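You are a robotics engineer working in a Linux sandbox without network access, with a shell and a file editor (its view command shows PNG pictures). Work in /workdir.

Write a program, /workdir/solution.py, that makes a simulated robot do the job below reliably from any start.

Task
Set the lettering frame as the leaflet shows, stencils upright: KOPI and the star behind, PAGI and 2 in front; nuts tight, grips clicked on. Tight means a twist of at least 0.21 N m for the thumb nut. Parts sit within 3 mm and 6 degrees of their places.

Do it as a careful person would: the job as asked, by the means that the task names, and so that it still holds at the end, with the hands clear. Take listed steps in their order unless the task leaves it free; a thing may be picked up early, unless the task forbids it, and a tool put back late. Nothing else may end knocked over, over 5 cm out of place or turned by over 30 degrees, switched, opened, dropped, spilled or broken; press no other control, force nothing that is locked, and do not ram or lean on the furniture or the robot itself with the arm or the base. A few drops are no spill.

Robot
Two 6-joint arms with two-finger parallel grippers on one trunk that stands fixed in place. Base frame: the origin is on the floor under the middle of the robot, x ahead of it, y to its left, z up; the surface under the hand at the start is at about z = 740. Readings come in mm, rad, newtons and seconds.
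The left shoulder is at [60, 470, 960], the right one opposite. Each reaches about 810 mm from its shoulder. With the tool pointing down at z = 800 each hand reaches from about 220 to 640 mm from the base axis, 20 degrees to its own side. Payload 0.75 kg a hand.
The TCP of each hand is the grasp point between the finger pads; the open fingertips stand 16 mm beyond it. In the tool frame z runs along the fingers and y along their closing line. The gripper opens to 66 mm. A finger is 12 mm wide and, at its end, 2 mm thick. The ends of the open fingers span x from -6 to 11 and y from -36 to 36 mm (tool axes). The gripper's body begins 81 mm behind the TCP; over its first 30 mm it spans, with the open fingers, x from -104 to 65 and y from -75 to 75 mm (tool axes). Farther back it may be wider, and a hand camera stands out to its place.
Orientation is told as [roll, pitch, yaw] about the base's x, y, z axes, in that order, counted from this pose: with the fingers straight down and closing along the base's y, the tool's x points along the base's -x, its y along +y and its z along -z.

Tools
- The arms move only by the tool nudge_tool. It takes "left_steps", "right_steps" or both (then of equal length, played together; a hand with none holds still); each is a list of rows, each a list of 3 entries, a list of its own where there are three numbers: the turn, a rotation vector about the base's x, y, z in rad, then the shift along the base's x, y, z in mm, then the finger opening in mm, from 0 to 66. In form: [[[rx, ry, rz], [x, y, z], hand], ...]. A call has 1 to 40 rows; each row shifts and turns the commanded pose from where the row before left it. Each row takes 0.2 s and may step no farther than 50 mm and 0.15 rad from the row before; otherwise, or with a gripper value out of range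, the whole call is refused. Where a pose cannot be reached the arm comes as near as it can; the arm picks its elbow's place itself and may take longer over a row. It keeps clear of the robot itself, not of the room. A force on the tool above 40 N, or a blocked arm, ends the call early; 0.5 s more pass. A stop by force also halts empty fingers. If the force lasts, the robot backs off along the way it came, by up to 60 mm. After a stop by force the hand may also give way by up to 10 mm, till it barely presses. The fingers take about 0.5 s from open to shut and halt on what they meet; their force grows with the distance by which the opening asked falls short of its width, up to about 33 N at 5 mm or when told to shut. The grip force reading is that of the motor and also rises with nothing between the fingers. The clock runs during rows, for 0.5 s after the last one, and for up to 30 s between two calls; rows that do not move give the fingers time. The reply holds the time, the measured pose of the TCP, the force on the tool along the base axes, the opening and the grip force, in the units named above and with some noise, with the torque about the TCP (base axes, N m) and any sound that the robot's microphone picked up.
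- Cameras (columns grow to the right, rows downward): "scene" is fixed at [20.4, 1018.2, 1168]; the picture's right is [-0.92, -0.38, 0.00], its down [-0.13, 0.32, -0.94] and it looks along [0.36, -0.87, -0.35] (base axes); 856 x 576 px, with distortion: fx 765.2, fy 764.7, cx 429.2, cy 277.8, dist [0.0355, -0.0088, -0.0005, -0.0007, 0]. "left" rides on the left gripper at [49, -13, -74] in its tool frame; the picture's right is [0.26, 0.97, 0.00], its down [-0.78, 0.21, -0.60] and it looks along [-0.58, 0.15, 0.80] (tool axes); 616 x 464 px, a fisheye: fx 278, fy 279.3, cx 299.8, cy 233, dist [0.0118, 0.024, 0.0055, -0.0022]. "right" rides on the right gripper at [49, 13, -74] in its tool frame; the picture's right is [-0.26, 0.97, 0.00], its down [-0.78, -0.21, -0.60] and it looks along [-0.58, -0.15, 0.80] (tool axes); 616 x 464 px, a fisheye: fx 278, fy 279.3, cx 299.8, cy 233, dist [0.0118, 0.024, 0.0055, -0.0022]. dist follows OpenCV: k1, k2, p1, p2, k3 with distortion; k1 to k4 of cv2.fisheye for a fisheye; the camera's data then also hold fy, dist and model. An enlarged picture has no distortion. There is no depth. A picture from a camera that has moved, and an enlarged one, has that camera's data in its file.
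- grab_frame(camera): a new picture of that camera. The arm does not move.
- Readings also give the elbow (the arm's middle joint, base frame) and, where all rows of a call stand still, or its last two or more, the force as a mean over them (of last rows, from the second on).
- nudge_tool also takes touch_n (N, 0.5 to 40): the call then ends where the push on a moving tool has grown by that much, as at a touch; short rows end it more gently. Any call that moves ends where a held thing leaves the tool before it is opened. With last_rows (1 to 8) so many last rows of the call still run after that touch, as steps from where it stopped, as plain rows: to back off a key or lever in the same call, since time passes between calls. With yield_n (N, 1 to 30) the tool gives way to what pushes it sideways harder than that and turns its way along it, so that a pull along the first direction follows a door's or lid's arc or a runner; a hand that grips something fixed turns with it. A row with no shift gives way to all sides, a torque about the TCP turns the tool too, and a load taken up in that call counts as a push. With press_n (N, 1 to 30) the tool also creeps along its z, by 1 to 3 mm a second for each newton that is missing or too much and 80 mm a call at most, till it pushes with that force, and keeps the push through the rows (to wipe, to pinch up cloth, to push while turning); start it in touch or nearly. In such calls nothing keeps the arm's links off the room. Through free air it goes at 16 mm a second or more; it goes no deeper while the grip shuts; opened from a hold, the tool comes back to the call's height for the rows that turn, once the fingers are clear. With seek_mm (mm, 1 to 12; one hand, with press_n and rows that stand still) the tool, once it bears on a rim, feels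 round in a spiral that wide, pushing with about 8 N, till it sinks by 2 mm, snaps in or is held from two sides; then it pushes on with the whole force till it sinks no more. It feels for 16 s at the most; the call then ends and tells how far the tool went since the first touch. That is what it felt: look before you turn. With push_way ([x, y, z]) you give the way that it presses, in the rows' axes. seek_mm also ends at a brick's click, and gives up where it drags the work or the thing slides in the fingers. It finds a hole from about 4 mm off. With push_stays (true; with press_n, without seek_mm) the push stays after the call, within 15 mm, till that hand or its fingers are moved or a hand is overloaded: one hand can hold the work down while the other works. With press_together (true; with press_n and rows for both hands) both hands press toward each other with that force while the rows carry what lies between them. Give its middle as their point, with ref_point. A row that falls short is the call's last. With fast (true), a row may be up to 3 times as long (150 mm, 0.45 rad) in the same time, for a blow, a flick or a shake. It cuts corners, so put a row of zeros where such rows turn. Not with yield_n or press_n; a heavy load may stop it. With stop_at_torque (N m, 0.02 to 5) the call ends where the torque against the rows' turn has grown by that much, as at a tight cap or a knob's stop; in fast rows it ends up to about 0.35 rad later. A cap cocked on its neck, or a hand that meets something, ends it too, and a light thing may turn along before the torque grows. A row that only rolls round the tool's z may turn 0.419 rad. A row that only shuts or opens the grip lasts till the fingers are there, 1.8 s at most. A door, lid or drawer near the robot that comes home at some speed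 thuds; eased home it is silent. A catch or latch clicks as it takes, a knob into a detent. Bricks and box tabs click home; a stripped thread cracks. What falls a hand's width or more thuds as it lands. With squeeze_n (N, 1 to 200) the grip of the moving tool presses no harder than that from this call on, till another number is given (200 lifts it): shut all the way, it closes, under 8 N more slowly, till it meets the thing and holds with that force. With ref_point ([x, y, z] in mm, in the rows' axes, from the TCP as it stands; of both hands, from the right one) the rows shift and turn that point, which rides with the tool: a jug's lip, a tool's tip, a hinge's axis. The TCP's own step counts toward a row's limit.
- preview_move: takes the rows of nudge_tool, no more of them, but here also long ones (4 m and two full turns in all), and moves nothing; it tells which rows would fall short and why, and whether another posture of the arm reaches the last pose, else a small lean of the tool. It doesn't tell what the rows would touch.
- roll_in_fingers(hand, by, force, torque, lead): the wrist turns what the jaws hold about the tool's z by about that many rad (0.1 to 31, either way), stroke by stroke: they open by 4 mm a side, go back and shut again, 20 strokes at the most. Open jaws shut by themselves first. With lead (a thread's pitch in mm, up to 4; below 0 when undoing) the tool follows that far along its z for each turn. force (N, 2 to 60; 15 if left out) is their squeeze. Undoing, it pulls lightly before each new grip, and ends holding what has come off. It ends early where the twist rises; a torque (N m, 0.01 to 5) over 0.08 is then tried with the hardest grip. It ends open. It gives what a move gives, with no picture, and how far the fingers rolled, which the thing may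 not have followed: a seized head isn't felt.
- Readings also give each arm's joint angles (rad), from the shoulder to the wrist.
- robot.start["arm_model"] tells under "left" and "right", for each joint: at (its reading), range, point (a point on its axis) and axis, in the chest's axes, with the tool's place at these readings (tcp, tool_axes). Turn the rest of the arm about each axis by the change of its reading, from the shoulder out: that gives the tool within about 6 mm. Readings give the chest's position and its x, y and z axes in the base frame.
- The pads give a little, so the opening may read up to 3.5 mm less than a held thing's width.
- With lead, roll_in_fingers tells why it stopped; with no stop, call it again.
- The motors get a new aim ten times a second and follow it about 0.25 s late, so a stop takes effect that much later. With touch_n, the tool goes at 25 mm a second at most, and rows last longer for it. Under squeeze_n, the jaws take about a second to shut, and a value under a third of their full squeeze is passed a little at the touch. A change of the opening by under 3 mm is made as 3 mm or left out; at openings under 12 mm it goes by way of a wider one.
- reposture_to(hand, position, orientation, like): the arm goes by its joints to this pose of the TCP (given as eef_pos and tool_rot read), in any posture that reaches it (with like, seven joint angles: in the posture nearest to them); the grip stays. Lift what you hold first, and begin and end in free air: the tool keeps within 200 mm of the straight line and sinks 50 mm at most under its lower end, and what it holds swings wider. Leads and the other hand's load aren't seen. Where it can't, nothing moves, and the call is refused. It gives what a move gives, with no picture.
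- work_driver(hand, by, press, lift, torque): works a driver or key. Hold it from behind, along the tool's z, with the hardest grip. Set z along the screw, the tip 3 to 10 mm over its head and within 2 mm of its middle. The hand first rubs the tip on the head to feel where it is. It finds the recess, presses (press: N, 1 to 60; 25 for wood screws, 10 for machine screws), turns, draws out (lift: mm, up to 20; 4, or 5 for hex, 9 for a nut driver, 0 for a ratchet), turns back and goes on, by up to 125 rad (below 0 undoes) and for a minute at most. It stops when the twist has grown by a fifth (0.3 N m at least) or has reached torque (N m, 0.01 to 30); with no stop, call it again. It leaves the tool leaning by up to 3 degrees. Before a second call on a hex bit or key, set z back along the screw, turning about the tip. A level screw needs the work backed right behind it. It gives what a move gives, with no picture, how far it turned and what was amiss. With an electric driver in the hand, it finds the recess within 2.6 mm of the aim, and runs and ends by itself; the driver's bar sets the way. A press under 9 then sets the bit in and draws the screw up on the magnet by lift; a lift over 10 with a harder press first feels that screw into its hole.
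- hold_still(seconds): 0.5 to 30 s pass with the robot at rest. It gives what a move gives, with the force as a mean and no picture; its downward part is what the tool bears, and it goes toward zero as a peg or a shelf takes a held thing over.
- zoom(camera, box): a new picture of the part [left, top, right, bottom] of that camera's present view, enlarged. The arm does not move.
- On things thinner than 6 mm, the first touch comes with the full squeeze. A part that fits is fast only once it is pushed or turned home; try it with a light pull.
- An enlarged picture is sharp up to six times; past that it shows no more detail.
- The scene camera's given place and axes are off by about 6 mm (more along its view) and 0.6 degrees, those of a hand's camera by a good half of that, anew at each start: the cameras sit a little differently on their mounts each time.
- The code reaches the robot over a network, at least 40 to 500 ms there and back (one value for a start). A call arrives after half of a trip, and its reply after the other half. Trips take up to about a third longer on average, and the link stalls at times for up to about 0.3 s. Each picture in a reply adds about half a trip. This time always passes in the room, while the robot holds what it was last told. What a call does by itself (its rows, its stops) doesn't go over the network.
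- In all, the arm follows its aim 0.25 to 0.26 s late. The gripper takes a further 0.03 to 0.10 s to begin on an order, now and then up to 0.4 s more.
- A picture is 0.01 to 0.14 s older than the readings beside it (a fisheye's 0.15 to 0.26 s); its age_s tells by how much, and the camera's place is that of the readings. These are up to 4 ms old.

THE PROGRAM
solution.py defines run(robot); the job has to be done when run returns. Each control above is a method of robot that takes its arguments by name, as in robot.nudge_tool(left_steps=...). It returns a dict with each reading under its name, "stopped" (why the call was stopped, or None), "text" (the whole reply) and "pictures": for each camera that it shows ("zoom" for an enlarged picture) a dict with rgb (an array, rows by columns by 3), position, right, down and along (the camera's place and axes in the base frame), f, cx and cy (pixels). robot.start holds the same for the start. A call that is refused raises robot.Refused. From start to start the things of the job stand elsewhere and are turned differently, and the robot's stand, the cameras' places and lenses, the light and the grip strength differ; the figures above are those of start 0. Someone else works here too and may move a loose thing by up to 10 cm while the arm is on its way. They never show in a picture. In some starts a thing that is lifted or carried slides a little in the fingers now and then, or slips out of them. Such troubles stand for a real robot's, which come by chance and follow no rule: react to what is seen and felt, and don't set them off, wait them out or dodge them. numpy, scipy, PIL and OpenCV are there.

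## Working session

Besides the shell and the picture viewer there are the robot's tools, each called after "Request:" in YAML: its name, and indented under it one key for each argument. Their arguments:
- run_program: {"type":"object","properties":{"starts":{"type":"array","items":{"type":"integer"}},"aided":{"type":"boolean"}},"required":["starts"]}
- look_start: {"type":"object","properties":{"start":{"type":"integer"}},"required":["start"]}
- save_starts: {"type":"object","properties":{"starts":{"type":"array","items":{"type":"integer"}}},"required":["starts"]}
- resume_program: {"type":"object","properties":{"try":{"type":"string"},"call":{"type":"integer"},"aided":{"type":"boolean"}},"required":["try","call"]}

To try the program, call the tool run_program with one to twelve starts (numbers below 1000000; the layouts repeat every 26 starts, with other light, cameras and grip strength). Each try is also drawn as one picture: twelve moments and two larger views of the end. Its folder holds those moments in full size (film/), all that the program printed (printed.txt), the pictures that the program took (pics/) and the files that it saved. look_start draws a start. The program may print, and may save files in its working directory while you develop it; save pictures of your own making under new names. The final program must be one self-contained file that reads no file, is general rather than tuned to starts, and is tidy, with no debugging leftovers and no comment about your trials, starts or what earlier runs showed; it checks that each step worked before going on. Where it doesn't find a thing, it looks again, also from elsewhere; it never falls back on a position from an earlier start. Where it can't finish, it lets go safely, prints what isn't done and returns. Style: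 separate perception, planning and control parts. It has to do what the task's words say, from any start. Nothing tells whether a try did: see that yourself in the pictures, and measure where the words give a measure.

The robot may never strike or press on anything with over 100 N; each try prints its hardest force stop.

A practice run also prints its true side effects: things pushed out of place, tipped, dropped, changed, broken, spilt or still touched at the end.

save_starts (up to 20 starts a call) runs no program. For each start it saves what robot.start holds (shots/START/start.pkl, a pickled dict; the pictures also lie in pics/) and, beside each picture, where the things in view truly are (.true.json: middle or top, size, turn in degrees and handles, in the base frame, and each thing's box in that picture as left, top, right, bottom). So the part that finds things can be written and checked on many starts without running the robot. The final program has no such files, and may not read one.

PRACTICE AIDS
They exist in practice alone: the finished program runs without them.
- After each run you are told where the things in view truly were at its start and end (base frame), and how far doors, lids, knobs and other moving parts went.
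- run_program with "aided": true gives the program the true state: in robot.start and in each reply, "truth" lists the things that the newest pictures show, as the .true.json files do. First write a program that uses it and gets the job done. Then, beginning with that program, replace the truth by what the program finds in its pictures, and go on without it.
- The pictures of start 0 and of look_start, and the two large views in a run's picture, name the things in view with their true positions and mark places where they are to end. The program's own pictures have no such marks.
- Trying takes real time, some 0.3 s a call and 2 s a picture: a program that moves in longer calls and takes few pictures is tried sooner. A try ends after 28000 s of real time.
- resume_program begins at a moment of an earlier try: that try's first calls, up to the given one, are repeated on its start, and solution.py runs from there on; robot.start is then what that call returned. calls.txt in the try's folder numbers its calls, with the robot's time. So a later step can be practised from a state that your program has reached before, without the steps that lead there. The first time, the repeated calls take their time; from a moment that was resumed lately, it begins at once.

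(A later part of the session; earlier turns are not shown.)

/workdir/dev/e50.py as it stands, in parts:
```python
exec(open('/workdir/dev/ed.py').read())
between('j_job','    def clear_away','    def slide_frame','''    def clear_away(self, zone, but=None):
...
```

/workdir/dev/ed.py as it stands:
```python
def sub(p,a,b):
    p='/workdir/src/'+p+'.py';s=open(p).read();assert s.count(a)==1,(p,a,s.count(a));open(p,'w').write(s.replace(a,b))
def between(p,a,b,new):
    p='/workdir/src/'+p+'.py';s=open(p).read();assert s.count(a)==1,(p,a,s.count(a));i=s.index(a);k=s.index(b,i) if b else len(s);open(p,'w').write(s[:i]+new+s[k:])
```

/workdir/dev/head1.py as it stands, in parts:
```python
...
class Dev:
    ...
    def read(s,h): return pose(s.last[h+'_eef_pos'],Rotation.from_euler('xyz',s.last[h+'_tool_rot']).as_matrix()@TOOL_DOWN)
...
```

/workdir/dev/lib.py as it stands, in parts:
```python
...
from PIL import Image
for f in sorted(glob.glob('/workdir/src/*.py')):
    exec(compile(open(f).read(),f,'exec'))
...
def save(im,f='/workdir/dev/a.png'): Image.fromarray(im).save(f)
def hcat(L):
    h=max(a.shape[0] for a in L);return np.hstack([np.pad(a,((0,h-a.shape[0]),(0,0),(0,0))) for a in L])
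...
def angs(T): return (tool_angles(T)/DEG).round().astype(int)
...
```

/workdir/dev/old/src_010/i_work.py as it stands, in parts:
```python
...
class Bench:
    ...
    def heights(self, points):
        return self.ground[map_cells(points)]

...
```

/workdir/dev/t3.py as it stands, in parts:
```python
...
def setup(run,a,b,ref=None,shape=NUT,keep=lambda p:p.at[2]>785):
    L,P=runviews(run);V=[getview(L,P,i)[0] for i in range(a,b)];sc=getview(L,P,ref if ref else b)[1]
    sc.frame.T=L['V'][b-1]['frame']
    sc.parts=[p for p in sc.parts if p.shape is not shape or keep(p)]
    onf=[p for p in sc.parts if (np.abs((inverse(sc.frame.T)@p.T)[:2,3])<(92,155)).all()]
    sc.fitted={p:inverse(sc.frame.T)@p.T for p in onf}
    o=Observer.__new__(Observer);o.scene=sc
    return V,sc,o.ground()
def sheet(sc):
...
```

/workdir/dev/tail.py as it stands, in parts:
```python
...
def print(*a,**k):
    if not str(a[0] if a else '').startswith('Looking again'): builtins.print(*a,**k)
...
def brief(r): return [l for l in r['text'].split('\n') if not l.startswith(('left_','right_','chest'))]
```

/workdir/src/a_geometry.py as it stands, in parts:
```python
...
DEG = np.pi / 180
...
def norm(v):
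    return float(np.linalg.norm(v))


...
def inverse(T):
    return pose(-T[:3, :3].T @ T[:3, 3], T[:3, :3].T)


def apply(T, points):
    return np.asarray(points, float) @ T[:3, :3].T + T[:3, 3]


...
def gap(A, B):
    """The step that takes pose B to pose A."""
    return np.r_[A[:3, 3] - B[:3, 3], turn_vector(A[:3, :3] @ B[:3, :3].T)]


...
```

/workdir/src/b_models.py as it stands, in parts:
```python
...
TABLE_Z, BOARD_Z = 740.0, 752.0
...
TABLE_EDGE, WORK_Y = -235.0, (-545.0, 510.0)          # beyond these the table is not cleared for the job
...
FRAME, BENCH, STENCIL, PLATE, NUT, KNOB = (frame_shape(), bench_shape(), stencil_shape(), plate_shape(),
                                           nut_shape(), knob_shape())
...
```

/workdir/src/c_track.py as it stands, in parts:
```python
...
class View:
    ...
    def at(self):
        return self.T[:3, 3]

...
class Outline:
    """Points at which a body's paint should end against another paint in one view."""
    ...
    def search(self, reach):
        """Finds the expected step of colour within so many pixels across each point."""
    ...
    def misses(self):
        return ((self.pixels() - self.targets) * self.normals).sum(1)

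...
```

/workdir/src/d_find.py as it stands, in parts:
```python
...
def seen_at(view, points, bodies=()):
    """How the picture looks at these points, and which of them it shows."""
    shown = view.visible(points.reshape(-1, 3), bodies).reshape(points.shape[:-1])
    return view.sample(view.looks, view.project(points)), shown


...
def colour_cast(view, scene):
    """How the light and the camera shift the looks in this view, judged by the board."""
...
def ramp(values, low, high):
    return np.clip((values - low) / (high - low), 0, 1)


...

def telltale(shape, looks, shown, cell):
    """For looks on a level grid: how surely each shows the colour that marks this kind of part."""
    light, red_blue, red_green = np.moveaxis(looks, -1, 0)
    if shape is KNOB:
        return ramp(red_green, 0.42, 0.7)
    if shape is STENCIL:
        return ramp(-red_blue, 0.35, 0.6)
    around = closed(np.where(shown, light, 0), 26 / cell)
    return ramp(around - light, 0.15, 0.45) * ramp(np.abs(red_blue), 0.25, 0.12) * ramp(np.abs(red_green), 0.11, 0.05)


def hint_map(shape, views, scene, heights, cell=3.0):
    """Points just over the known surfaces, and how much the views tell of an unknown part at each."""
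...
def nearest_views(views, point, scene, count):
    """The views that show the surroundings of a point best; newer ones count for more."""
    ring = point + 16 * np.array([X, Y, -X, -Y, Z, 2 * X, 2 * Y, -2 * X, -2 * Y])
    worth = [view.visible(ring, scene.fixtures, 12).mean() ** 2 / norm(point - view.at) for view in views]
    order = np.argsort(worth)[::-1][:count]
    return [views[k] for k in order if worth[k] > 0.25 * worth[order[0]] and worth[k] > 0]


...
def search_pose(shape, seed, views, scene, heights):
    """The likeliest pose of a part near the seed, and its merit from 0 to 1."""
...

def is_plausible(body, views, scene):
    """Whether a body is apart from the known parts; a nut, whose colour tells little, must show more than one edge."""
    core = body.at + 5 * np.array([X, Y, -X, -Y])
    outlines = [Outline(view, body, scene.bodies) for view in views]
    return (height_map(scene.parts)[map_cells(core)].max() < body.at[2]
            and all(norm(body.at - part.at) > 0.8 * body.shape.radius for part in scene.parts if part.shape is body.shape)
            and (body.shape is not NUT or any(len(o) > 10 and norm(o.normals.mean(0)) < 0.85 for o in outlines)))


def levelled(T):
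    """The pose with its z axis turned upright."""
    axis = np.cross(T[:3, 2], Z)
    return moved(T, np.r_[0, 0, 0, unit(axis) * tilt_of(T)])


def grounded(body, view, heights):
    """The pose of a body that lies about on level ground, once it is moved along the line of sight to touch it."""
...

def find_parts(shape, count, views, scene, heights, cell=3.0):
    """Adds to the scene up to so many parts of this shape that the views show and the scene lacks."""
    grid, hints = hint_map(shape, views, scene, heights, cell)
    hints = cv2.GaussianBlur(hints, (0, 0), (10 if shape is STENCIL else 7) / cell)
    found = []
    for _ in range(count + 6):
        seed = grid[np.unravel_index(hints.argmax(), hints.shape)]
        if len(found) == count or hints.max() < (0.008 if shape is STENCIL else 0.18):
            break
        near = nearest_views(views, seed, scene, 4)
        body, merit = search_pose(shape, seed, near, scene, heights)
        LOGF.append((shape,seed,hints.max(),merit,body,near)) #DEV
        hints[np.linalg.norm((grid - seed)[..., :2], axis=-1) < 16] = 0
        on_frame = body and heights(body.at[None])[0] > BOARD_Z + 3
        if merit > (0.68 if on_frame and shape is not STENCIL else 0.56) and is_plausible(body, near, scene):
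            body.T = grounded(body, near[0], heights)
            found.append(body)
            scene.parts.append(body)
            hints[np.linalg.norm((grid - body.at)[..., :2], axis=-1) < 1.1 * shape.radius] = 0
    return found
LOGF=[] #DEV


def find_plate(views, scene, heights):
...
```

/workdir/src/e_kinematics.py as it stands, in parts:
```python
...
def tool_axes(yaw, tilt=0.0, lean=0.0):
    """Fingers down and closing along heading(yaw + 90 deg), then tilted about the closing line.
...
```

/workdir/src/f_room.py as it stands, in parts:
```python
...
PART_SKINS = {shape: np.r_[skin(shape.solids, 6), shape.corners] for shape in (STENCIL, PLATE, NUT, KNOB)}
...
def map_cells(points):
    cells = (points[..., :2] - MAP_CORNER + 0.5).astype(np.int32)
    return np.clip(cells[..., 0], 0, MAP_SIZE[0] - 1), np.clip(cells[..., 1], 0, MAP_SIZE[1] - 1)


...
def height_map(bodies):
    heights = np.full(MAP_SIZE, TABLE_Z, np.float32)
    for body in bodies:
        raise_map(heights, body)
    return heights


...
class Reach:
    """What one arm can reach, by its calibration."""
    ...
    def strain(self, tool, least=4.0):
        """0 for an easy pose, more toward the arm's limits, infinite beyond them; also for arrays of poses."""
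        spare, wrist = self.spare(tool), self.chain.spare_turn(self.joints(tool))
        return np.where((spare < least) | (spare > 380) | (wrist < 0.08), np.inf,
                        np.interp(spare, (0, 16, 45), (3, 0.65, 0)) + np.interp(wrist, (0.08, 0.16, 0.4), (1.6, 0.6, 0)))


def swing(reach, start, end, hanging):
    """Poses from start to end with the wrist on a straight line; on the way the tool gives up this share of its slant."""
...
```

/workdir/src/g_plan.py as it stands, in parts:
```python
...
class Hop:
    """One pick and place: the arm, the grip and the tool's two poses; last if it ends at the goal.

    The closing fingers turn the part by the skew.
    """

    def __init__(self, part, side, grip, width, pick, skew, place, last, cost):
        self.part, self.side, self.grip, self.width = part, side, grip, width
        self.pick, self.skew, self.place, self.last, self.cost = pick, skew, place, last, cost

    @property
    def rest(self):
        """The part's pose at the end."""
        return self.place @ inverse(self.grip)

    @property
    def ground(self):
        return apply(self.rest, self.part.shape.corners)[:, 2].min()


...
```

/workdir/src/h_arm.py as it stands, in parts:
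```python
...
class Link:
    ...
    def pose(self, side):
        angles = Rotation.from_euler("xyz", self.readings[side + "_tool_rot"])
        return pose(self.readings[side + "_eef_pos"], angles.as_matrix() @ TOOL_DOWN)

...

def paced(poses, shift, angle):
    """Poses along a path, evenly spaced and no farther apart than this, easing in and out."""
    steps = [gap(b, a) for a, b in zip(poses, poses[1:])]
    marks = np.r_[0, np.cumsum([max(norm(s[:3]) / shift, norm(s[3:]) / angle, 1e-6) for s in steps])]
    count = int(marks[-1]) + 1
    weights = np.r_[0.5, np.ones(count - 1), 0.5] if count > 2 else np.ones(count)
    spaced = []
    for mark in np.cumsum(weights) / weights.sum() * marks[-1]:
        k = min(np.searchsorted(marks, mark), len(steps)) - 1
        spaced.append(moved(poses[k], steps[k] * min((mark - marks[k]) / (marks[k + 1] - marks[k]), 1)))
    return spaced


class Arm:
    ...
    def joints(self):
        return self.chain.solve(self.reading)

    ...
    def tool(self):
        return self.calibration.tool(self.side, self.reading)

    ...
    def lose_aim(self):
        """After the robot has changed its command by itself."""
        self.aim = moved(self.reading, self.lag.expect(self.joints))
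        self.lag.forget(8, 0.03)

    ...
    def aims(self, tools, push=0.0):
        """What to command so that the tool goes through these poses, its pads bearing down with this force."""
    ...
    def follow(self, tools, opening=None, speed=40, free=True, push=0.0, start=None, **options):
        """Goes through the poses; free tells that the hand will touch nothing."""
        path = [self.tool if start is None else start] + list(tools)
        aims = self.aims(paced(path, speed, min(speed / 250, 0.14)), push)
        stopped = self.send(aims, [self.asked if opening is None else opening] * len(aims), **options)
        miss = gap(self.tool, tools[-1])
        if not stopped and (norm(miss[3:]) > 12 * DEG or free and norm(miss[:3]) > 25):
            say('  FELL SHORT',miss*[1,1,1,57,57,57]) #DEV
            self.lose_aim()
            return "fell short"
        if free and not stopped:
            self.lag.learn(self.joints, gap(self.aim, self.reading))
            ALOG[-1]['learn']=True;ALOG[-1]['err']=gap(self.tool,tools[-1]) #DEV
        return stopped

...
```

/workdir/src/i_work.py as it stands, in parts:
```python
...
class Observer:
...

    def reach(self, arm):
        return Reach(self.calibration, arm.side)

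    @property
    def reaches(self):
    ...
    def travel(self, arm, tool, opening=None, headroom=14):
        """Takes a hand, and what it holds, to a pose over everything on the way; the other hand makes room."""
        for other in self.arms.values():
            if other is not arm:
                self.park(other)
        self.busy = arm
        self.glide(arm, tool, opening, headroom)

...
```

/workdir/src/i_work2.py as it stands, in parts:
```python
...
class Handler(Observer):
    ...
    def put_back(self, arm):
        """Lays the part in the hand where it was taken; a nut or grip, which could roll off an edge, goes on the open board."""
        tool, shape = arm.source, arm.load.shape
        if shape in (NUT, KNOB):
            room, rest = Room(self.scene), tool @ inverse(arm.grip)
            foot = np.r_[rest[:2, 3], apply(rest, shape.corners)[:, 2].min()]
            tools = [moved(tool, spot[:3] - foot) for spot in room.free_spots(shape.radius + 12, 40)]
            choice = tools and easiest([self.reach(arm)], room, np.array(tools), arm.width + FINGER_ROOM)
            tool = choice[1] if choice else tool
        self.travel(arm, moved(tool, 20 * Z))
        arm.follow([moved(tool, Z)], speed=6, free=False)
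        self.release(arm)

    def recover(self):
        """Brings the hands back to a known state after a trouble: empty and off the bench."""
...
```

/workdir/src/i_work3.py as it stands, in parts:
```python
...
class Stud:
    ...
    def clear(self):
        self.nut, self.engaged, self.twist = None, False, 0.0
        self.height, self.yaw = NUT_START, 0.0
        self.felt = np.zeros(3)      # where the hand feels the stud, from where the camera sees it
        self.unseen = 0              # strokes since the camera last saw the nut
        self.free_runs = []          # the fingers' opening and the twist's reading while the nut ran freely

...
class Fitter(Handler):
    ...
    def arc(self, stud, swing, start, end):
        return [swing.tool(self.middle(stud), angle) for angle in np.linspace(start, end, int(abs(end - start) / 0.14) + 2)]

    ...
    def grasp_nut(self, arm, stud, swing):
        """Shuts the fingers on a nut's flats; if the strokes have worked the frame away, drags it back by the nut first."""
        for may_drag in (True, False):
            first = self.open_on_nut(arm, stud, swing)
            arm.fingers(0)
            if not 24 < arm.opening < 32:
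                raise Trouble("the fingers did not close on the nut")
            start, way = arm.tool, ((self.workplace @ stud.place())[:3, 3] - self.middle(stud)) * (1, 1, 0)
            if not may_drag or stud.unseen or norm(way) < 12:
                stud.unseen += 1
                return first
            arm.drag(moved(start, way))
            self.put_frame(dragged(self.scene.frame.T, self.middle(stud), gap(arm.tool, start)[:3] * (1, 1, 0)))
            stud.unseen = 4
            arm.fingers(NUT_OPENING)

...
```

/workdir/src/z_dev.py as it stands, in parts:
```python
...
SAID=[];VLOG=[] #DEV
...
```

```bash
cd /workdir && grep -n "paced(" src/*.py; python3 - <<'E'
exec(open('dev/ed.py').read())
sub('h_arm','''def paced(poses, shift, angle):
    """Poses along a path, evenly spaced and no farther apart than this, easing in and out."""
    steps = [gap(b, a) for a, b in zip(poses, poses[1:])]
    marks = np.r_[0, np.cumsum([max(norm(s[:3]) / shift, norm(s[3:]) / angle, 1e-6) for s in steps])]
''','''def paced(reach, poses, shift):
    """Poses along a path, evenly spaced and no farther apart than this, easing in and out.

    They lie closer where the arm is stretched, since the hand dips when the elbow bends fast.
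    """
    steps = [gap(b, a) for a, b in zip(poses, poses[1:])]
    angle, bends = min(shift / 250, 0.14), np.abs(np.diff(reach.joints(np.array(poses))[:, 2]))
    marks = np.r_[0, np.cumsum([max(norm(step[:3]) / shift, norm(step[3:]) / angle, bend / 0.18, 1e-6)
                                for step, bend in zip(steps, bends)])]
''')
sub('h_arm','''        aims = self.aims(paced(path, speed, min(speed / 250, 0.14)), push)''','''        aims = self.aims(paced(self.reach, path, speed), push)''')
sub('h_arm','''    @property
    def opening(self):''','''    @property
    def reach(self):
        return Reach(self.calibration, self.side)

    @property
    def opening(self):''')
sub('i_work','''    def reach(self, arm):
        return Reach(self.calibration, arm.side)

''','')
import re,glob
for f in glob.glob('src/*.py'):
    s=open(f).read()
    if 'self.reach(arm)' in s: open(f,'w').write(s.replace('self.reach(arm)','arm.reach'));print(f)
sub('i_work3','''            if not may_drag or stud.unseen or norm(way) < 12:
''','''            strains = arm.reach.strain(pose(way) @ np.array(self.arc(stud, swing, 0, swing.span)))
            if not may_drag or stud.unseen or norm(way) < 12 or np.isinf(strains).any():
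''')
E
grep -n "\.reach(" src/*.py dev/tail.py dev/lib.py; grep -n -A32 "^def plan_swing" src/g_plan.py; cat dev/n1.txt dev/n2.txt | awk '$5>0.54 && $7>5' | cut -d' ' -f1,3,5,7,9- 
```

```text
src/h_arm.py:96:def paced(poses, shift, angle):
src/h_arm.py:204:        aims = self.aims(paced(path, speed, min(speed / 250, 0.14)), push)
src/i_work3.py
src/i_work2.py
src/i_work.py
299:def plan_swing(middle, reaches, room=None):
300-    """The best swing for a nut with this middle; None if no hand can turn it by one flat."""
301-    best, step = None, FLAT / 6
302-    for reach, tilt in itertools.product(reaches, np.arange(-40, 56, 5) * DEG):
303-        swing = Swing(reach.side, tilt, 0, 0, 0)
304-        tools = np.array([swing.tool(middle, k * step) for k in range(48)])
305-        costs = reach.strain(tools, 6) + Planner.posture_costs(tools)
306-        if room and np.isfinite(costs).any():
307-            costs[room.margins(tools, NUT_OPENING)[0] < 2] = np.inf
308-        for flats in (1, 2, 3, 4):
309-            windows = np.array([np.roll(costs, -k) for k in range(6 * flats + 1)])
310-            total = windows.max(0) + 0.1 * windows.mean(0) + 2 / flats
311-            if total.min() < (best.cost if best else np.inf):
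312-                best = Swing(reach.side, tilt, -total.argmin() * step, flats * FLAT, total.min())
313-    return best
314-
315-
316-def dragged(frame, point, shift):
317-    """About where the frame gets to when it is dragged by one point."""
318-    lever = (point - frame[:3, 3]) * (1, 1, 0)
319-    return moved(swung(frame, point, Z * np.cross(lever, shift)[2] / (100 ** 2 + lever @ lever)), shift)
320-
321-
322-def axis_shift(before, after, centre):
323-    """How far a nut's axis lies from this centre, by the tool's poses before and after a stroke.
324-
325-    The axis is the one point that the stroke has left in its place; it also lies midway between the pads.
326-    """
327-    step, across = after @ inverse(before), before[:2, 1]
328-    slopes = np.r_[(np.eye(3) - step[:3, :3])[:2, :2], [across], 1.2 * np.eye(2)]
329-    misses = np.r_[(apply(step, centre) - centre)[:2], across @ (before[:3, 3] - centre)[:2], 0, 0]
330-    return np.linalg.lstsq(slopes, misses, rcond=None)[0]
052_start139:119:133 0.33 0.61 30 0.75 [-134.   42.    8.] 0 True
052_start139:136:139 0.19 0.56 22 1.00 [31. 48. 43.] 150 False
052_start139 0.82 0.76 40 0.91 [-148.  -32.    8.] 0 True
052_start139 0.78 0.81 48 1.00 [-210.  -97.    2.] 91 True
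052_start139 0.69 0.73 31 0.74 [-169.   96.    8.] 0 True
052_start139 0.67 0.69 27 0.85 [-141.   42.    8.] 0 True
050_start93:87:90 0.81 0.80 21 0.99 [-186.  -76.    9.] 4 True
050_start93:87:90 0.42 0.75 47 0.92 [-135.  -10.    8.] 0 True
050_start93:87:90 0.32 0.69 35 0.95 [-129.   81.    8.] 0 True
050_start93:121:135 0.62 0.81 44 0.97 [-136.  -11.    8.] 0 True
052_start134:111:113 0.83 0.64 22 1.00 [-210.  181.   -2.] 16 True
052_start134:111:113 0.75 0.71 37 0.99 [-139.  192.    9.] 174 True
052_start134:111:113 0.33 0.74 11 1.00 [-217.  181.    1.] 98 False
052_start134:111:113 0.31 0.58 33 1.00 [-207.  100.   -0.] 14 True
050_start101 0.83 0.75 37 0.97 [-206. -156.   -1.] 21 True
050_start101 0.79 0.80 60 0.97 [-185.  -24.    9.] 3 True
050_start101 0.77 0.81 52 0.94 [-163.  -83.    8.] 0 True
050_start101 0.72 0.76 47 0.98 [-207.   50.    0.] 36 True
050_start101 0.40 0.62 13 0.98 [-187.  -20.   10.] 78 False
050_start101 0.34 0.75 9 1.00 [-207. -157.   -3.] 32 False
050_start101 0.32 0.56 10 0.99 [-207.   48.   -1.] 42 False
050_start101 0.30 0.69 15 0.99 [-209.   52.    4.] 122 False
050_start108 0.76 0.80 45 0.77 [-162.   40.    8.] 0 True
050_start108 0.74 0.87 50 0.99 [-165. -113.    8.] 0 True
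050_start108 0.68 0.79 35 0.87 [-206.   99.   -1.] 23 True
050_start108 0.60 0.70 32 0.88 [-143.  192.    8.] 0 True
050_start108 0.35 0.76 14 1.00 [-206.   98.   -2.] 11 False
050_start128 0.81 0.86 43 0.99 [-206.  169.    1.] 57 True
050_start128 0.80 0.77 50 0.99 [-207. -147.   -2.] 33 True
050_start128 0.76 0.82 62 0.97 [-135. -116.    8.] 0 True
050_start128 0.66 0.76 57 1.00 [-209.  -27.   -2.] 13 True
050_start128 0.38 0.64 8 0.00 [-207.  169.    1.] 57 False
050_start128 0.32 0.62 9 0.96 [-205. -143.    3.] 112 False
050_start128 0.30 0.61 14 0.96 [-209. -149.    4.] 127 False
050_start129 0.83 0.80 58 1.00 [-206.   87.    1.] 41 True
050_start129 0.81 0.89 52 0.96 [-150.   -8.    8.] 0 True
050_start129 0.80 0.89 62 0.96 [-168.  -56.    8.] 0 True
050_start129 0.79 0.83 38 0.98 [-207. -121.   -0.] 34 True
050_start129 0.35 0.58 13 0.99 [-168.  -53.   11.] 91 False
050_start129 0.34 0.55 9 0.67 [-206.   92.   -2.] 57 False
050_start129 0.31 0.63 26 0.96 [-209.   87.    3.] 129 False
050_start129 0.31 0.65 13 0.94 [-149.   -5.   11.] 72 False
050_start84 0.80 0.82 44 0.97 [-148.  100.    8.] 0 True
050_start84 0.75 0.87 48 0.99 [-193.  -51.   10.] 3 True
050_start84 0.71 0.82 65 0.96 [-150.    5.    8.] 0 True
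050_start84 0.65 0.82 55 1.00 [-213.   76.    2.] 91 True
050_start84 0.38 0.65 18 0.32 [-218.   77.    3.] 89 False
050_start84 0.32 0.87 22 0.00 [-194.  -50.    9.] 3 False
050_start84 0.30 0.70 15 0.98 [-195.  -47.   12.] 79 False
050_start89 0.80 0.81 48 1.00 [-215.   36.    2.] 89 True
050_start89 0.78 0.84 51 0.94 [-178. -166.    8.] 0 True
050_start89 0.75 0.80 52 0.98 [-183.  128.    7.] 4 True
050_start89 0.67 0.77 39 0.94 [-190.  -31.    8.] 3 True
050_start89 0.42 0.76 15 0.00 [-183.  128.    7.] 2 False
050_start89 0.33 0.61 6 0.27 [-219.   40.    0.] 95 False
050_start89 0.29 0.57 19 0.97 [-216.   36.    2.] 89 False
050_start91 0.83 0.75 40 0.99 [-208.   22.   -2.] 20 True
050_start91 0.79 0.76 42 0.99 [-212.  -21.    2.] 90 True
050_start91 0.77 0.81 43 0.98 [-193. -139.    8.] 2 True
050_start91 0.57 0.81 40 0.96 [-130.   61.    8.] 0 True
050_start91 0.52 0.65 20 0.99 [-208.   22.   -2.] 28 False
050_start91 0.35 0.67 8 0.00 [-208.   23.   -2.] 25 False
050_start91 0.34 0.65 9 0.98 [-211.   22.   -3.] 36 False
```

```bash
cd /workdir && pkill -f dev/t5.py; grep -n "TABLE_EDGE" src/*.py | head -3; grep -n -A12 "def merit_of" src/c_track.py; cat dev/t3.py; python3 - <<'E'
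exec(open('dev/ed.py').read())
s=open('src/d_find.py').read()
a=s.index('def is_plausible(');b=s.index('def levelled(')
new='''def looks_like_nut(body, views, scene):
    """A nut's colour tells little, so it must also lie over the table, and its edges must run round it."""
    rounds, greys = [0], []
    for view in views:
        outline = Outline(view, body, scene.bodies)
        outline.search(2.5)
        normals = outline.normals[outline.found & (np.abs(outline.misses()) < 1.5)] if len(outline) else np.zeros((0, 2))
        rounds.append(len(normals) - norm(normals.sum(0)))
        looks, shown = seen_at(view, apply(body.T, 0.7 * PART_SKINS[NUT]), scene.bodies)
        greys.extend(greyness(looks - colour_cast(view, scene))[shown])
    return apply(inverse(scene.bench.T), body.at)[0] > TABLE_EDGE and max(rounds) > 15 and sum(greys) > 0.55 * len(greys)


def is_plausible(body, views, scene):
    """Whether a body is apart from the known parts, and could be what it is taken for."""
    core = body.at + 5 * np.array([X, Y, -X, -Y])
    return (height_map(scene.parts)[map_cells(core)].max() < body.at[2]
            and all(norm(body.at - part.at) > 0.8 * body.shape.radius for part in scene.parts if part.shape is body.shape)
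            and (body.shape is not NUT or looks_like_nut(body, views, scene)))


'''
s=s[:a]+new+s[b:]
a=s.index('def find_parts(');b=s.index('LOGF=[] #DEV')
new='''def find_parts(shape, count, views, scene, heights, cell=3.0):
    """Adds to the scene up to so many parts of this shape that the views show and the scene lacks."""
    grid, hints = hint_map(shape, views, scene, heights, cell)
    hints = cv2.GaussianBlur(hints, (0, 0), (10 if shape is STENCIL else 7) / cell, borderType=cv2.BORDER_CONSTANT)
    merits = {}
    for _ in range(count + 6):
        seed = grid[np.unravel_index(hints.argmax(), hints.shape)]
        if sum(merit > 0.66 for merit in merits.values()) == count or hints.max() < (0.008 if shape is STENCIL else 0.18):
            break
        near = nearest_views(views, seed, scene, 4)
        body, merit = search_pose(shape, seed, near, scene, heights)
        LOGF.append((shape,seed,hints.max(),merit,body,near)) #DEV
        hints[np.linalg.norm((grid - seed)[..., :2], axis=-1) < 16] = 0
        on_frame = body and heights(body.at[None])[0] > BOARD_Z + 3
        if merit > (0.68 if on_frame and shape is not STENCIL else 0.56) and is_plausible(body, near, scene):
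            body.T, merits[body] = grounded(body, near[0], heights), merit
            scene.parts.append(body)
            hints[np.linalg.norm((grid - body.at)[..., :2], axis=-1) < 1.1 * shape.radius] = 0
    found = sorted(merits, key=merits.get, reverse=True)
    for body in found[count:]:
        scene.parts.remove(body)
    return found[:count]
'''
s=s[:a]+new+s[b:]
s=s.replace('''def telltale(shape, looks, shown, cell):''','''def greyness(looks):
    return ramp(np.abs(looks[..., 1]), 0.25, 0.12) * ramp(np.abs(looks[..., 2]), 0.11, 0.05)


def telltale(shape, looks, shown, cell):''')
s=s.replace("* ramp(np.abs(red_blue), 0.25, 0.12) * ramp(np.abs(red_green), 0.11, 0.05)","* greyness(looks)")
open('src/d_find.py','w').write(s)
E
cat > dev/t5.py <<'E'
__name__='x';exec(open('/workdir/dev/t3.py').read())
for a in sys.argv[2:]:
    run,i0,i1=(a.split(':')+['0','14'])[:3];LOGF.clear()
    V,sc,g=setup(run,int(i0),int(i1));t0=time.time();f=find_parts(NUT,4 if i0=='0' else 3,V,sc,g)
    print(a,len(f),'%.0fs'%(time.time()-t0),' '.join('%.2f/%.2f%s%s'%(h,m,'*'*(body in f),(inverse(sc.bench.T)@body.T)[:2,3].round().astype(int) if body else '') for shape,seed,h,m,body,near in LOGF),flush=True)
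E
(python3 dev/t5.py x 052_start139:119:133 052_start139:113:116 052_start139:136:139 052_start139:165:168 052_start139:150:164 052_start139 050_start93:87:90 050_start93:121:135 052_start134:111:113 052_start134 > dev/n1.txt 2>&1 &) ; ls runs | grep 052_ | tr '\n' ' '; timeout 100 python3 dev/t5.py x 052_start130 052_start131 052_start132 052_start133 052_start135 052_start137 052_start142 052_start148 052_start149 052_start151; cat dev/n1.txt
```

```text
src/b_models.py:23:TABLE_EDGE, WORK_Y = -235.0, (-545.0, 510.0)          # beyond these the table is not cleared for the job
src/b_models.py:48:                  box((TABLE_EDGE, 330), (-800, 700), (-40, TABLE_Z - BOARD_Z), TABLE, UNKNOWN)], 4.0)
src/d_find.py:96:    grid = apply(scene.bench.T, level_grid((TABLE_EDGE - 25 * (shape is not NUT), BOARD_X[1] + 15), WORK_Y, 0, cell))
226:def merit_of(outlines, tolerance=0.9):
227-    """From 0 to 1: how closely the outlines lie on the pictures' edges; few points count for less."""
228-    misses = np.concatenate([np.where(o.found, o.misses(), 99) for o in outlines if len(o)] + [[99] * 6])
229-    return float(np.exp(-0.5 * (misses / tolerance) ** 2).mean())
230-
231-
232-def edge_scores(outlines, pixel_sets, blur):
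233-    """For each trial placing of the outlines' points, how much of the expected steps is there."""
234-    view = outlines[0].view
235-    looks = view.blurred(blur / 2)
236-    normals = np.vstack([o.normals for o in outlines]) * blur
237-    weights = np.vstack([o.weights / o.contrast[:, None] for o in outlines])
238-    steps = view.sample(looks, pixel_sets + normals) - view.sample(looks, pixel_sets - normals)
# replay a nut search: run i0 i1 [drop names near]
exec(open('/workdir/dev/lib.py').read())
def setup(run,a,b,ref=None,shape=NUT,keep=lambda p:p.at[2]>785):
    L,P=runviews(run);V=[getview(L,P,i)[0] for i in range(a,b)];sc=getview(L,P,ref if ref else b)[1]
    sc.frame.T=L['V'][b-1]['frame']
    sc.parts=[p for p in sc.parts if p.shape is not shape or keep(p)]
    onf=[p for p in sc.parts if (np.abs((inverse(sc.frame.T)@p.T)[:2,3])<(92,155)).all()]
    sc.fitted={p:inverse(sc.frame.T)@p.T for p in onf}
    o=Observer.__new__(Observer);o.scene=sc
    return V,sc,o.ground()
def sheet(sc):
    ims=[]
    for shape,seed,h,m,body,near in LOGF:
        print('  seed',seed.round(),'hint %.2f merit %.2f'%(h,m),body and (body.at.round(),int(tilt_of(body.T)/DEG)),body in sc.parts)
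        row=[]
        for v in near[:4]:
            p=body.at if body else seed;c=v.project(p);r=int(40*278/norm(v.at-p));os=[]
            if body:
                with sc.without(body): o=Outline(v,body,sc.bodies)
                o.search(2.5);os=[o]
            im=draw(v,os,3,(c[0]-r,c[1]-r,c[0]+r,c[1]+r))
            row.append(cv2.resize(im,(200,200)) if im.size else np.zeros((200,200,3),np.uint8))
        if row:
            im=vcat(row);cv2.putText(im,'h%.2f m%.2f'%(h,m),(3,14),0,.5,(255,255,0));ims.append(im)
    save(hcat(ims))
if __name__=='__main__':
    V,sc,g=setup(sys.argv[1],int(sys.argv[2]),int(sys.argv[3]))
    t=time.time();f=find_parts(NUT,int(sys.argv[4]),V,sc,g);print([p.at.round() for p in f],time.time()-t);sheet(sc)
052_start130 052_start131 052_start132 052_start133 052_start134 052_start135 052_start137 052_start139 052_start142 052_start148 052_start149 052_start151 052_start130 4 5s 0.77/0.71*[-209  -99] 0.76/0.77*[-211   69] 0.65/0.81*[-139 -144] 0.64/0.87*[-125  101]
052_start131 4 3s 0.83/0.78*[-181  140] 0.82/0.75*[-205 -114] 0.79/0.77*[-148    6] 0.76/0.78*[-212  -21]
052_start132 4 2s 0.79/0.82*[-130   35] 0.78/0.85*[-167 -119] 0.78/0.87*[-149  -61] 0.74/0.84*[-138  159]
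052_start133 4 5s 0.75/0.69*[-143   91] 0.75/0.88*[-212   51] 0.73/0.85*[-145  -90] 0.72/0.72*[-145  176]
052_start135 3 16s 0.82/0.70*[-195   35] 0.77/0.69*[-148  100] 0.65/0.54[-134   15] 0.64/0.73*[-162  -96] 0.51/0.41[ 106 -247] 0.42/0.29[  79 -244] 0.40/0.35[-195   27] 0.39/0.41[-197   39] 0.39/0.32[ 105 -249] 0.36/0.32[  94 -256]
052_start137 4 2s 0.82/0.77*[-207  -46] 0.77/0.81*[-130   -6] 0.76/0.80*[-170   51] 0.67/0.78*[-133  131]
052_start142 4 2s 0.85/0.80*[-208   13] 0.84/0.80*[-206  -64] 0.82/0.79*[-122 -181] 0.74/0.80*[-148  -32]
052_start148 4 3s 0.83/0.80*[-208 -149] 0.83/0.83*[-191  -19] 0.74/0.85*[-156  108] 0.72/0.90*[-211   55]
052_start149 4 3s 0.83/0.86*[-132  -45] 0.77/0.88*[-194  120] 0.77/0.84*[-119  136] 0.70/0.86*[-205 -161]
052_start151 4 3s 0.86/0.83*[-210 -120] 0.79/0.88*[-171 -195] 0.74/0.83*[-194   -8] 0.72/0.84*[-212  -56]
052_start139:119:133 1 20s 0.33/0.61*[-134   42] 0.29/0.85[-238  -88] 0.24/0.83[-239  -55] 0.22/0.14[-187 -425] 0.22/0.27[-183 -374] 0.22/0.10[-184 -399] 0.22/0.19[-203 -292] 0.21/0.21[-184 -336] 0.21/0.24[12 -7]
052_start139:113:116 0 8s 0.28/0.19[-211   14] 0.28/0.38[-133   44] 0.25/0.17[-211  -70] 0.24/0.17[-207 -148] 0.24/0.14[-211  -95] 0.24/0.19[-206 -131] 0.24/0.18[-206 -108] 0.23/0.29[-208  -67] 0.23/0.10[-209 -174]
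052_start139:136:139 0 12s 0.32/0.54[-134   43] 0.19/0.56[31 48] 0.19/0.12[-199   -7] 0.19/0.22[-207   20] 0.19/0.44[28 14] 0.18/0.14[-209  -45]
```

```bash
cd /workdir && python3 - <<'E'
import sys
__name__='x';exec(open('/workdir/dev/t3.py').read())
keep=[]
for run,i0,i1,xy in (('052_start135',0,14,(-134,15)),('052_start139',113,116,(-134,42)),('052_start139',136,139,(-134,42)),('052_start139',119,133,(-134,42))):
    V,sc,g=setup(run,i0,i1);seed=apply(sc.bench.T,(*xy,10));near=nearest_views(V,seed,sc,4);body,m=search_pose(NUT,seed,near,sc,g)
    LOGF[:]=[(NUT,seed,0,m,body,near)];sheet(sc);keep.append(np.array(Image.open('dev/a.png')))
save(hcat(keep))
E
cat dev/n1.txt | tail -n +4; grep -m6 "found" runs/052_start135/said.txt | cut -c1-300
```

```text
  seed [476. 131. 762.] hint 0.00 merit 0.48 (array([476., 129., 761.]), 166) False
  seed [392.  86. 762.] hint 0.00 merit 0.58 (array([394.,  86., 766.]), 138) False
  seed [392.  86. 762.] hint 0.00 merit 0.57 (array([392.,  85., 762.]), 3) False
  seed [392.  86. 762.] hint 0.00 merit 0.64 (array([392.,  88., 762.]), 2) False
052_start139:165:168 0 11s 0.29/0.17[-207   10] 0.24/0.00[-196   34] 0.23/0.11[-211  -96] 0.23/0.20[-206  -70] 0.23/0.12[-199 -136] 0.22/0.10[-213 -103] 0.22/0.24[-196   59] 0.22/0.12[-198 -138] 0.21/0.14[-212 -174]
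  found [('I', [539, -206, 760], 0), ('I', [622, -134, 760], 0), ('*', [705, -278, 760], 0), ('P', [456, -134, 760], 0), ('7', [621, -278, 760], 0), ('2', [456, -206, 760], 0), ('A', [539, -278, 760], 0), ('K', [622, -206, 760], 0), ('O', [460, -293, 760], 0), ('R', [539, -134, 760], 0), ('G', [705,
  found [('plate', [580, 441, 765], 0)] of ['plate']
  found [('grip', [433, -42, 764], 80), ('grip', [444, 270, 765], 82)] of ['grip', 'grip']
  found [('nut', [416, 150, 759], 1), ('nut', [462, 216, 760], 0), ('nut', [477, 133, 760], 0), ('nut', [449, 20, 760], 0)] of ['nut', 'nut', 'nut', 'nut']
  found [('P', [705, -134, 760], 0)] of ['P']
```

View /workdir/dev/a.png

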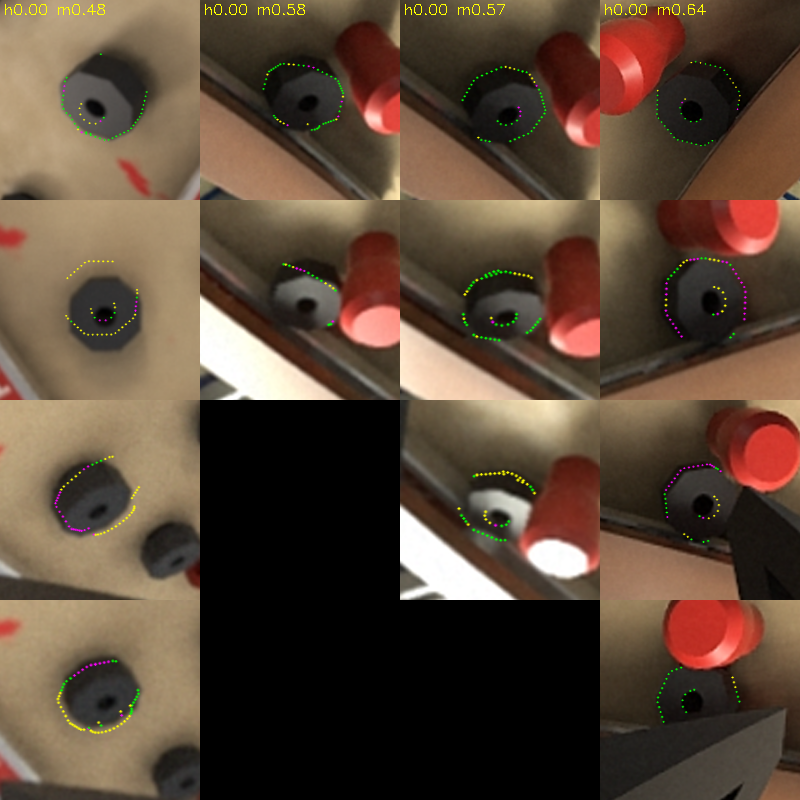

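```bash
cd /workdir && pkill -f dev/t5.py; cat dev/n1.txt | tail -n +5; cat dev/tail.py dev/mk.sh dev/final.sh dev/exp51.py; grep -E " 12(7[5-9]|8[0-3])\." runs/052_start134/calls.txt
```

```text
052_start139:150:164 0 17s 0.28/0.12[ -49 -160] 0.26/0.81[-239  -84] 0.26/0.84[-239  -63] 0.23/0.07[-191  378] 0.22/0.12[-192  395] 0.21/0.15[-185 -379] 0.21/0.10[-188  380] 0.21/0.31[-12  61] 0.21/0.39[-189   51]
052_start139 4 5s 0.82/0.76*[-148  -32] 0.78/0.81*[-210  -97] 0.69/0.73*[-169   96] 0.67/0.69*[-141   42]
050_start93:87:90 3 2s 0.81/0.80*[-186  -76] 0.42/0.75*[-135  -10] 0.34/0.13[-186  -72] 0.32/0.69*[-129   81]
050_start93:121:135 1 16s 0.62/0.81*[-136  -11] 0.36/0.31[-203   87] 0.30/0.29[-191  264] 0.27/0.32[-191  206] 0.27/0.19[-188  106] 0.26/0.20[-203   68] 0.26/0.34[-191  172] 0.26/0.22[-191  151] 0.26/0.34[-191  235]
import pickle,traceback,sys,io,os,builtins
def print(*a,**k):
    if not str(a[0] if a else '').startswith('Looking again'): builtins.print(*a,**k)
def _named():
    G=globals();D={k:v for k,v in G.items() if isinstance(v,Shape) or isinstance(v,type) and v.__module__==Job.__module__}
    return D
def checkpoint(j,name):
    D={id(v):k for k,v in _named().items()}
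    j.calibration.loosen_frame(1e-3,1e-5)
    for b in j.scene.bodies+[a.load for a in j.arms.values() if a.load]: b.__dict__.pop('outlines',None)
    class P(pickle.Pickler):
        def persistent_id(s,o):
            if o is j.link: return 'link'
            return D.get(id(o))
    P(open(name+'.ckpt','wb')).dump(j);say('CHECKPOINT',name,'t',j.link.readings['time'])
def restore(robot,path):
    D=_named();D['link']=Link(robot)
    class U(pickle.Unpickler):
        def persistent_load(s,k): return D[k]
    j=U(open(path,'rb')).load()
    if not hasattr(j,'pull'):
        j.pull=0;j.origin=j.scene.bench.T
        for s in j.studs: s.unseen=0
    for s in j.studs:
        if 'twist' not in s.__dict__: s.twist=.3*s.__dict__.pop('tight')
    return j
def dump():
    pickle.dump(dict(A=ALOG,V=VLOG),open('log.pkl','wb'));open('said.txt','w').write('\n'.join(SAID)+'\n')
import collections;LOGF=collections.deque(maxlen=0)
RESUME=None;FROM=0;UNTIL=9
def main(j):
    for k,(name,step) in list(enumerate(j.steps()))[FROM:UNTIL]:
        j.work_through(step);say('DONE',name);checkpoint(j,'s%d'%(k+1));dump()
def run(robot):
    j=restore(robot,RESUME) if RESUME else Job(robot)
    try: main(j);print('OK',end=' ')
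    except Exception as e:
        say(traceback.format_exc()[-1500:]);print('FAILED',repr(e)[:150],[s[5:] for s in SAID if s.startswith('DONE')][-1:])
    try: j.leave()
    except Exception as e: say(traceback.format_exc()[-1500:]);print('LEAVE FAILED')
    print('troubles',sum(s.startswith('TROUBLE') for s in SAID),'bugs',sum('BUG' in s for s in SAID),'MB',__import__('resource').getrusage(0).ru_maxrss//1024);dump()
def st(j,arm,tag,ref):
    g=gap(arm.tool@inverse(arm.grip),ref);say(tag,g[:3],(g[3:]/DEG).round(),'lag',gap(arm.aim,arm.reading)[:3],'F',arm.force,'M',arm.moment.round(2)*100,arm.opening)
def zoomat(j,arm,p,r,name):
    v=j.picture(arm);c=v.project(p);b=[int(c[0]-r),int(c[1]-r),int(c[0]+r),int(c[1]+r)]
    z=j.link.robot.zoom(camera=arm.side,box=b)['pictures']['zoom'];pickle.dump((z,v.T,v.told,j.scene.frame.T),open(name+'.pkl','wb'))
def brief(r): return [l for l in r['text'].split('\n') if not l.startswith(('left_','right_','chest'))]
cd /workdir; cat src/*.py dev/tail.py $1 > solution.py; python3 -c "exec(open(\"solution.py\").read())"
cd /workdir; cat src/*.py | grep -v '#DEV' > ${1:-solution.py}; python3 -c "exec(open('${1:-solution.py}').read())"
RESUME='/workdir/runs/050_start108/s4.ckpt';FROM=4;UNTIL=9
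748 1275.7 s nudge_tool
749 1276.8 s nudge_tool
750 1277.2 s grab_frame
751 1281.6 s nudge_tool
752 1283.0 s nudge_tool
```

```bash
cd /workdir && cat > dev/exp53.py <<'E'
RESUME='/workdir/runs/052_start134/s5.ckpt'
def main(j):
    for a in j.arms.values(): a.lose_aim();a.asked=a.opening
    a=j.arms['left'];print('twisted',a.is_twisted,j.arms['right'].is_twisted)
    j.recover();print('twisted',a.is_twisted,a.tool[:3,3].round(),angs(a.tool),brief(j.link.readings))
    for an in ((60,55,0),(-116,55,-2),(70,50,10),(-150,-40,0),(100,55,0)):
        T=pose((512,366,830),tool_axes(*np.array(an)*DEG))
        if a.reach.strain(T)>9: print('skip',an);continue
        j.travel(a,T,40);print(an,(gap(a.tool,T)*[1,1,1,57,57,57]).round(1),j.link.readings['time'])
    print([s for s in SAID if 'ROUTE' in s or 'UNTW' in s or 'SURPR' in s])
    j.leave=lambda:0
E
sh dev/mk.sh dev/exp53.py
```

```text
(no output)
```

Request:
resume_program:
  try: "052_start134"
  call: 751

```text
start 134: the program ran to its end; ended at 1317 s after 7 calls; force stops 0; side effects: none; picture: runs/053_start134/film.png
truly, at the start (base frame, mm): letter k stencil middle [613.0, -262.0, 760.0], turned -90.0 degrees; letter o stencil middle [447.0, -334.0, 760.0], turned -90.0 degrees; letter p stencil middle [696.0, -190.0, 760.0], turned -90.0 degrees; letter i stencil middle [530.0, -262.0, 760.0], turned -90.0 degrees; star stencil middle [701.0, -324.0, 760.0], turned -173.0 degrees; letter p stencil middle [447.0, -190.0, 760.0], turned -90.0 degrees; letter a stencil middle [530.0, -334.0, 760.0], turned -90.0 degrees; letter g stencil middle [696.0, -262.0, 760.0], turned -90.0 degrees; letter i stencil middle [613.0, -190.0, 760.0], turned -90.0 degrees; number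 two stencil middle [447.0, -262.0, 760.0], turned -90.0 degrees; clamp plate middle [571.0, 385.0, 765.0], turned 0.0 degrees; thumb nut middle [395.0, 159.0, 751.0], turned 111.0 degrees; thumb nut middle [458.0, 252.0, 760.0], turned -100.0 degrees; thumb nut middle [439.0, 100.0, 760.0], turned -29.0 degrees; thumb nut middle [436.0, -53.0, 760.0], turned 84.0 degrees; lifting grip middle [477.0, 151.0, 765.0], turned -2.0 degrees
truly, at the end (base frame, mm): letter k stencil middle [543.0, 142.0, 766.0], turned -93.0 degrees; letter o stencil middle [541.0, 97.0, 766.0], turned -93.0 degrees; letter p stencil middle [466.0, 147.0, 766.0], turned -93.0 degrees; letter i stencil middle [458.0, 12.0, 766.0], turned -93.0 degrees; star stencil middle [533.0, -36.0, 766.0], turned -92.0 degrees; letter p stencil middle [538.0, 52.0, 766.0], turned -94.0 degrees; letter a stencil middle [463.0, 101.0, 766.0], turned -93.0 degrees; letter g stencil middle [460.0, 57.0, 766.0], turned -94.0 degrees; letter i stencil middle [535.0, 9.0, 766.0], turned -93.0 degrees; number two stencil middle [455.0, -31.0, 766.0], turned -93.0 degrees; clamp plate middle [500.0, 56.0, 779.0], turned -93.0 degrees; thumb nut middle [391.0, 160.0, 751.0], turned 111.0 degrees; thumb nut middle [505.0, 357.0, 766.0], turned -15.0 degrees; thumb nut middle [442.0, 191.0, 792.0], turned 133.0 degrees; thumb nut middle [558.0, -81.0, 792.0], turned -42.0 degrees; lifting grip middle [666.0, 259.0, 772.0], turned 134.0 degrees
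twisted True False
twisted False [499. 340. 904.] [-18  -1  -1] ['time: 1286.5']
(60, 55, 0) [-1.8  0.7 -3.8  0.1  0.1 -0.4] 1290.1
(-116, 55, -2) [1.7 0.  2.7 0.1 0.2 0.3] 1296.1
(70, 50, 10) [ 0.4 -0.4 -0.3 -0.  -0.  -0. ] 1302.2
(-150, -40, 0) [-1.2 -0.7 -1.4  0.2  0.4  0.3] 1309.0
(100, 55, 0) [ 2.  -0.8  0.3 -0.1  0.  -0.1] 1316.8
['  UNTWIST [497.  330.4 922. ] [ 0.3  0.4  0.   1.5 -0.   1.3  0. ] [0.312, 0.438, 0.0, 1.485, -0.003, 1.264, -0.002] None', '  ROUTE [np.float64(-1.31), np.float64(0.28)] [60 55  0] [-116   55   -2]', '  ROUTE [np.float64(-0.14), np.float64(0.39)] [-116   55   -2] [70 50 10]']
OK troubles 0 bugs 0 MB 137
```

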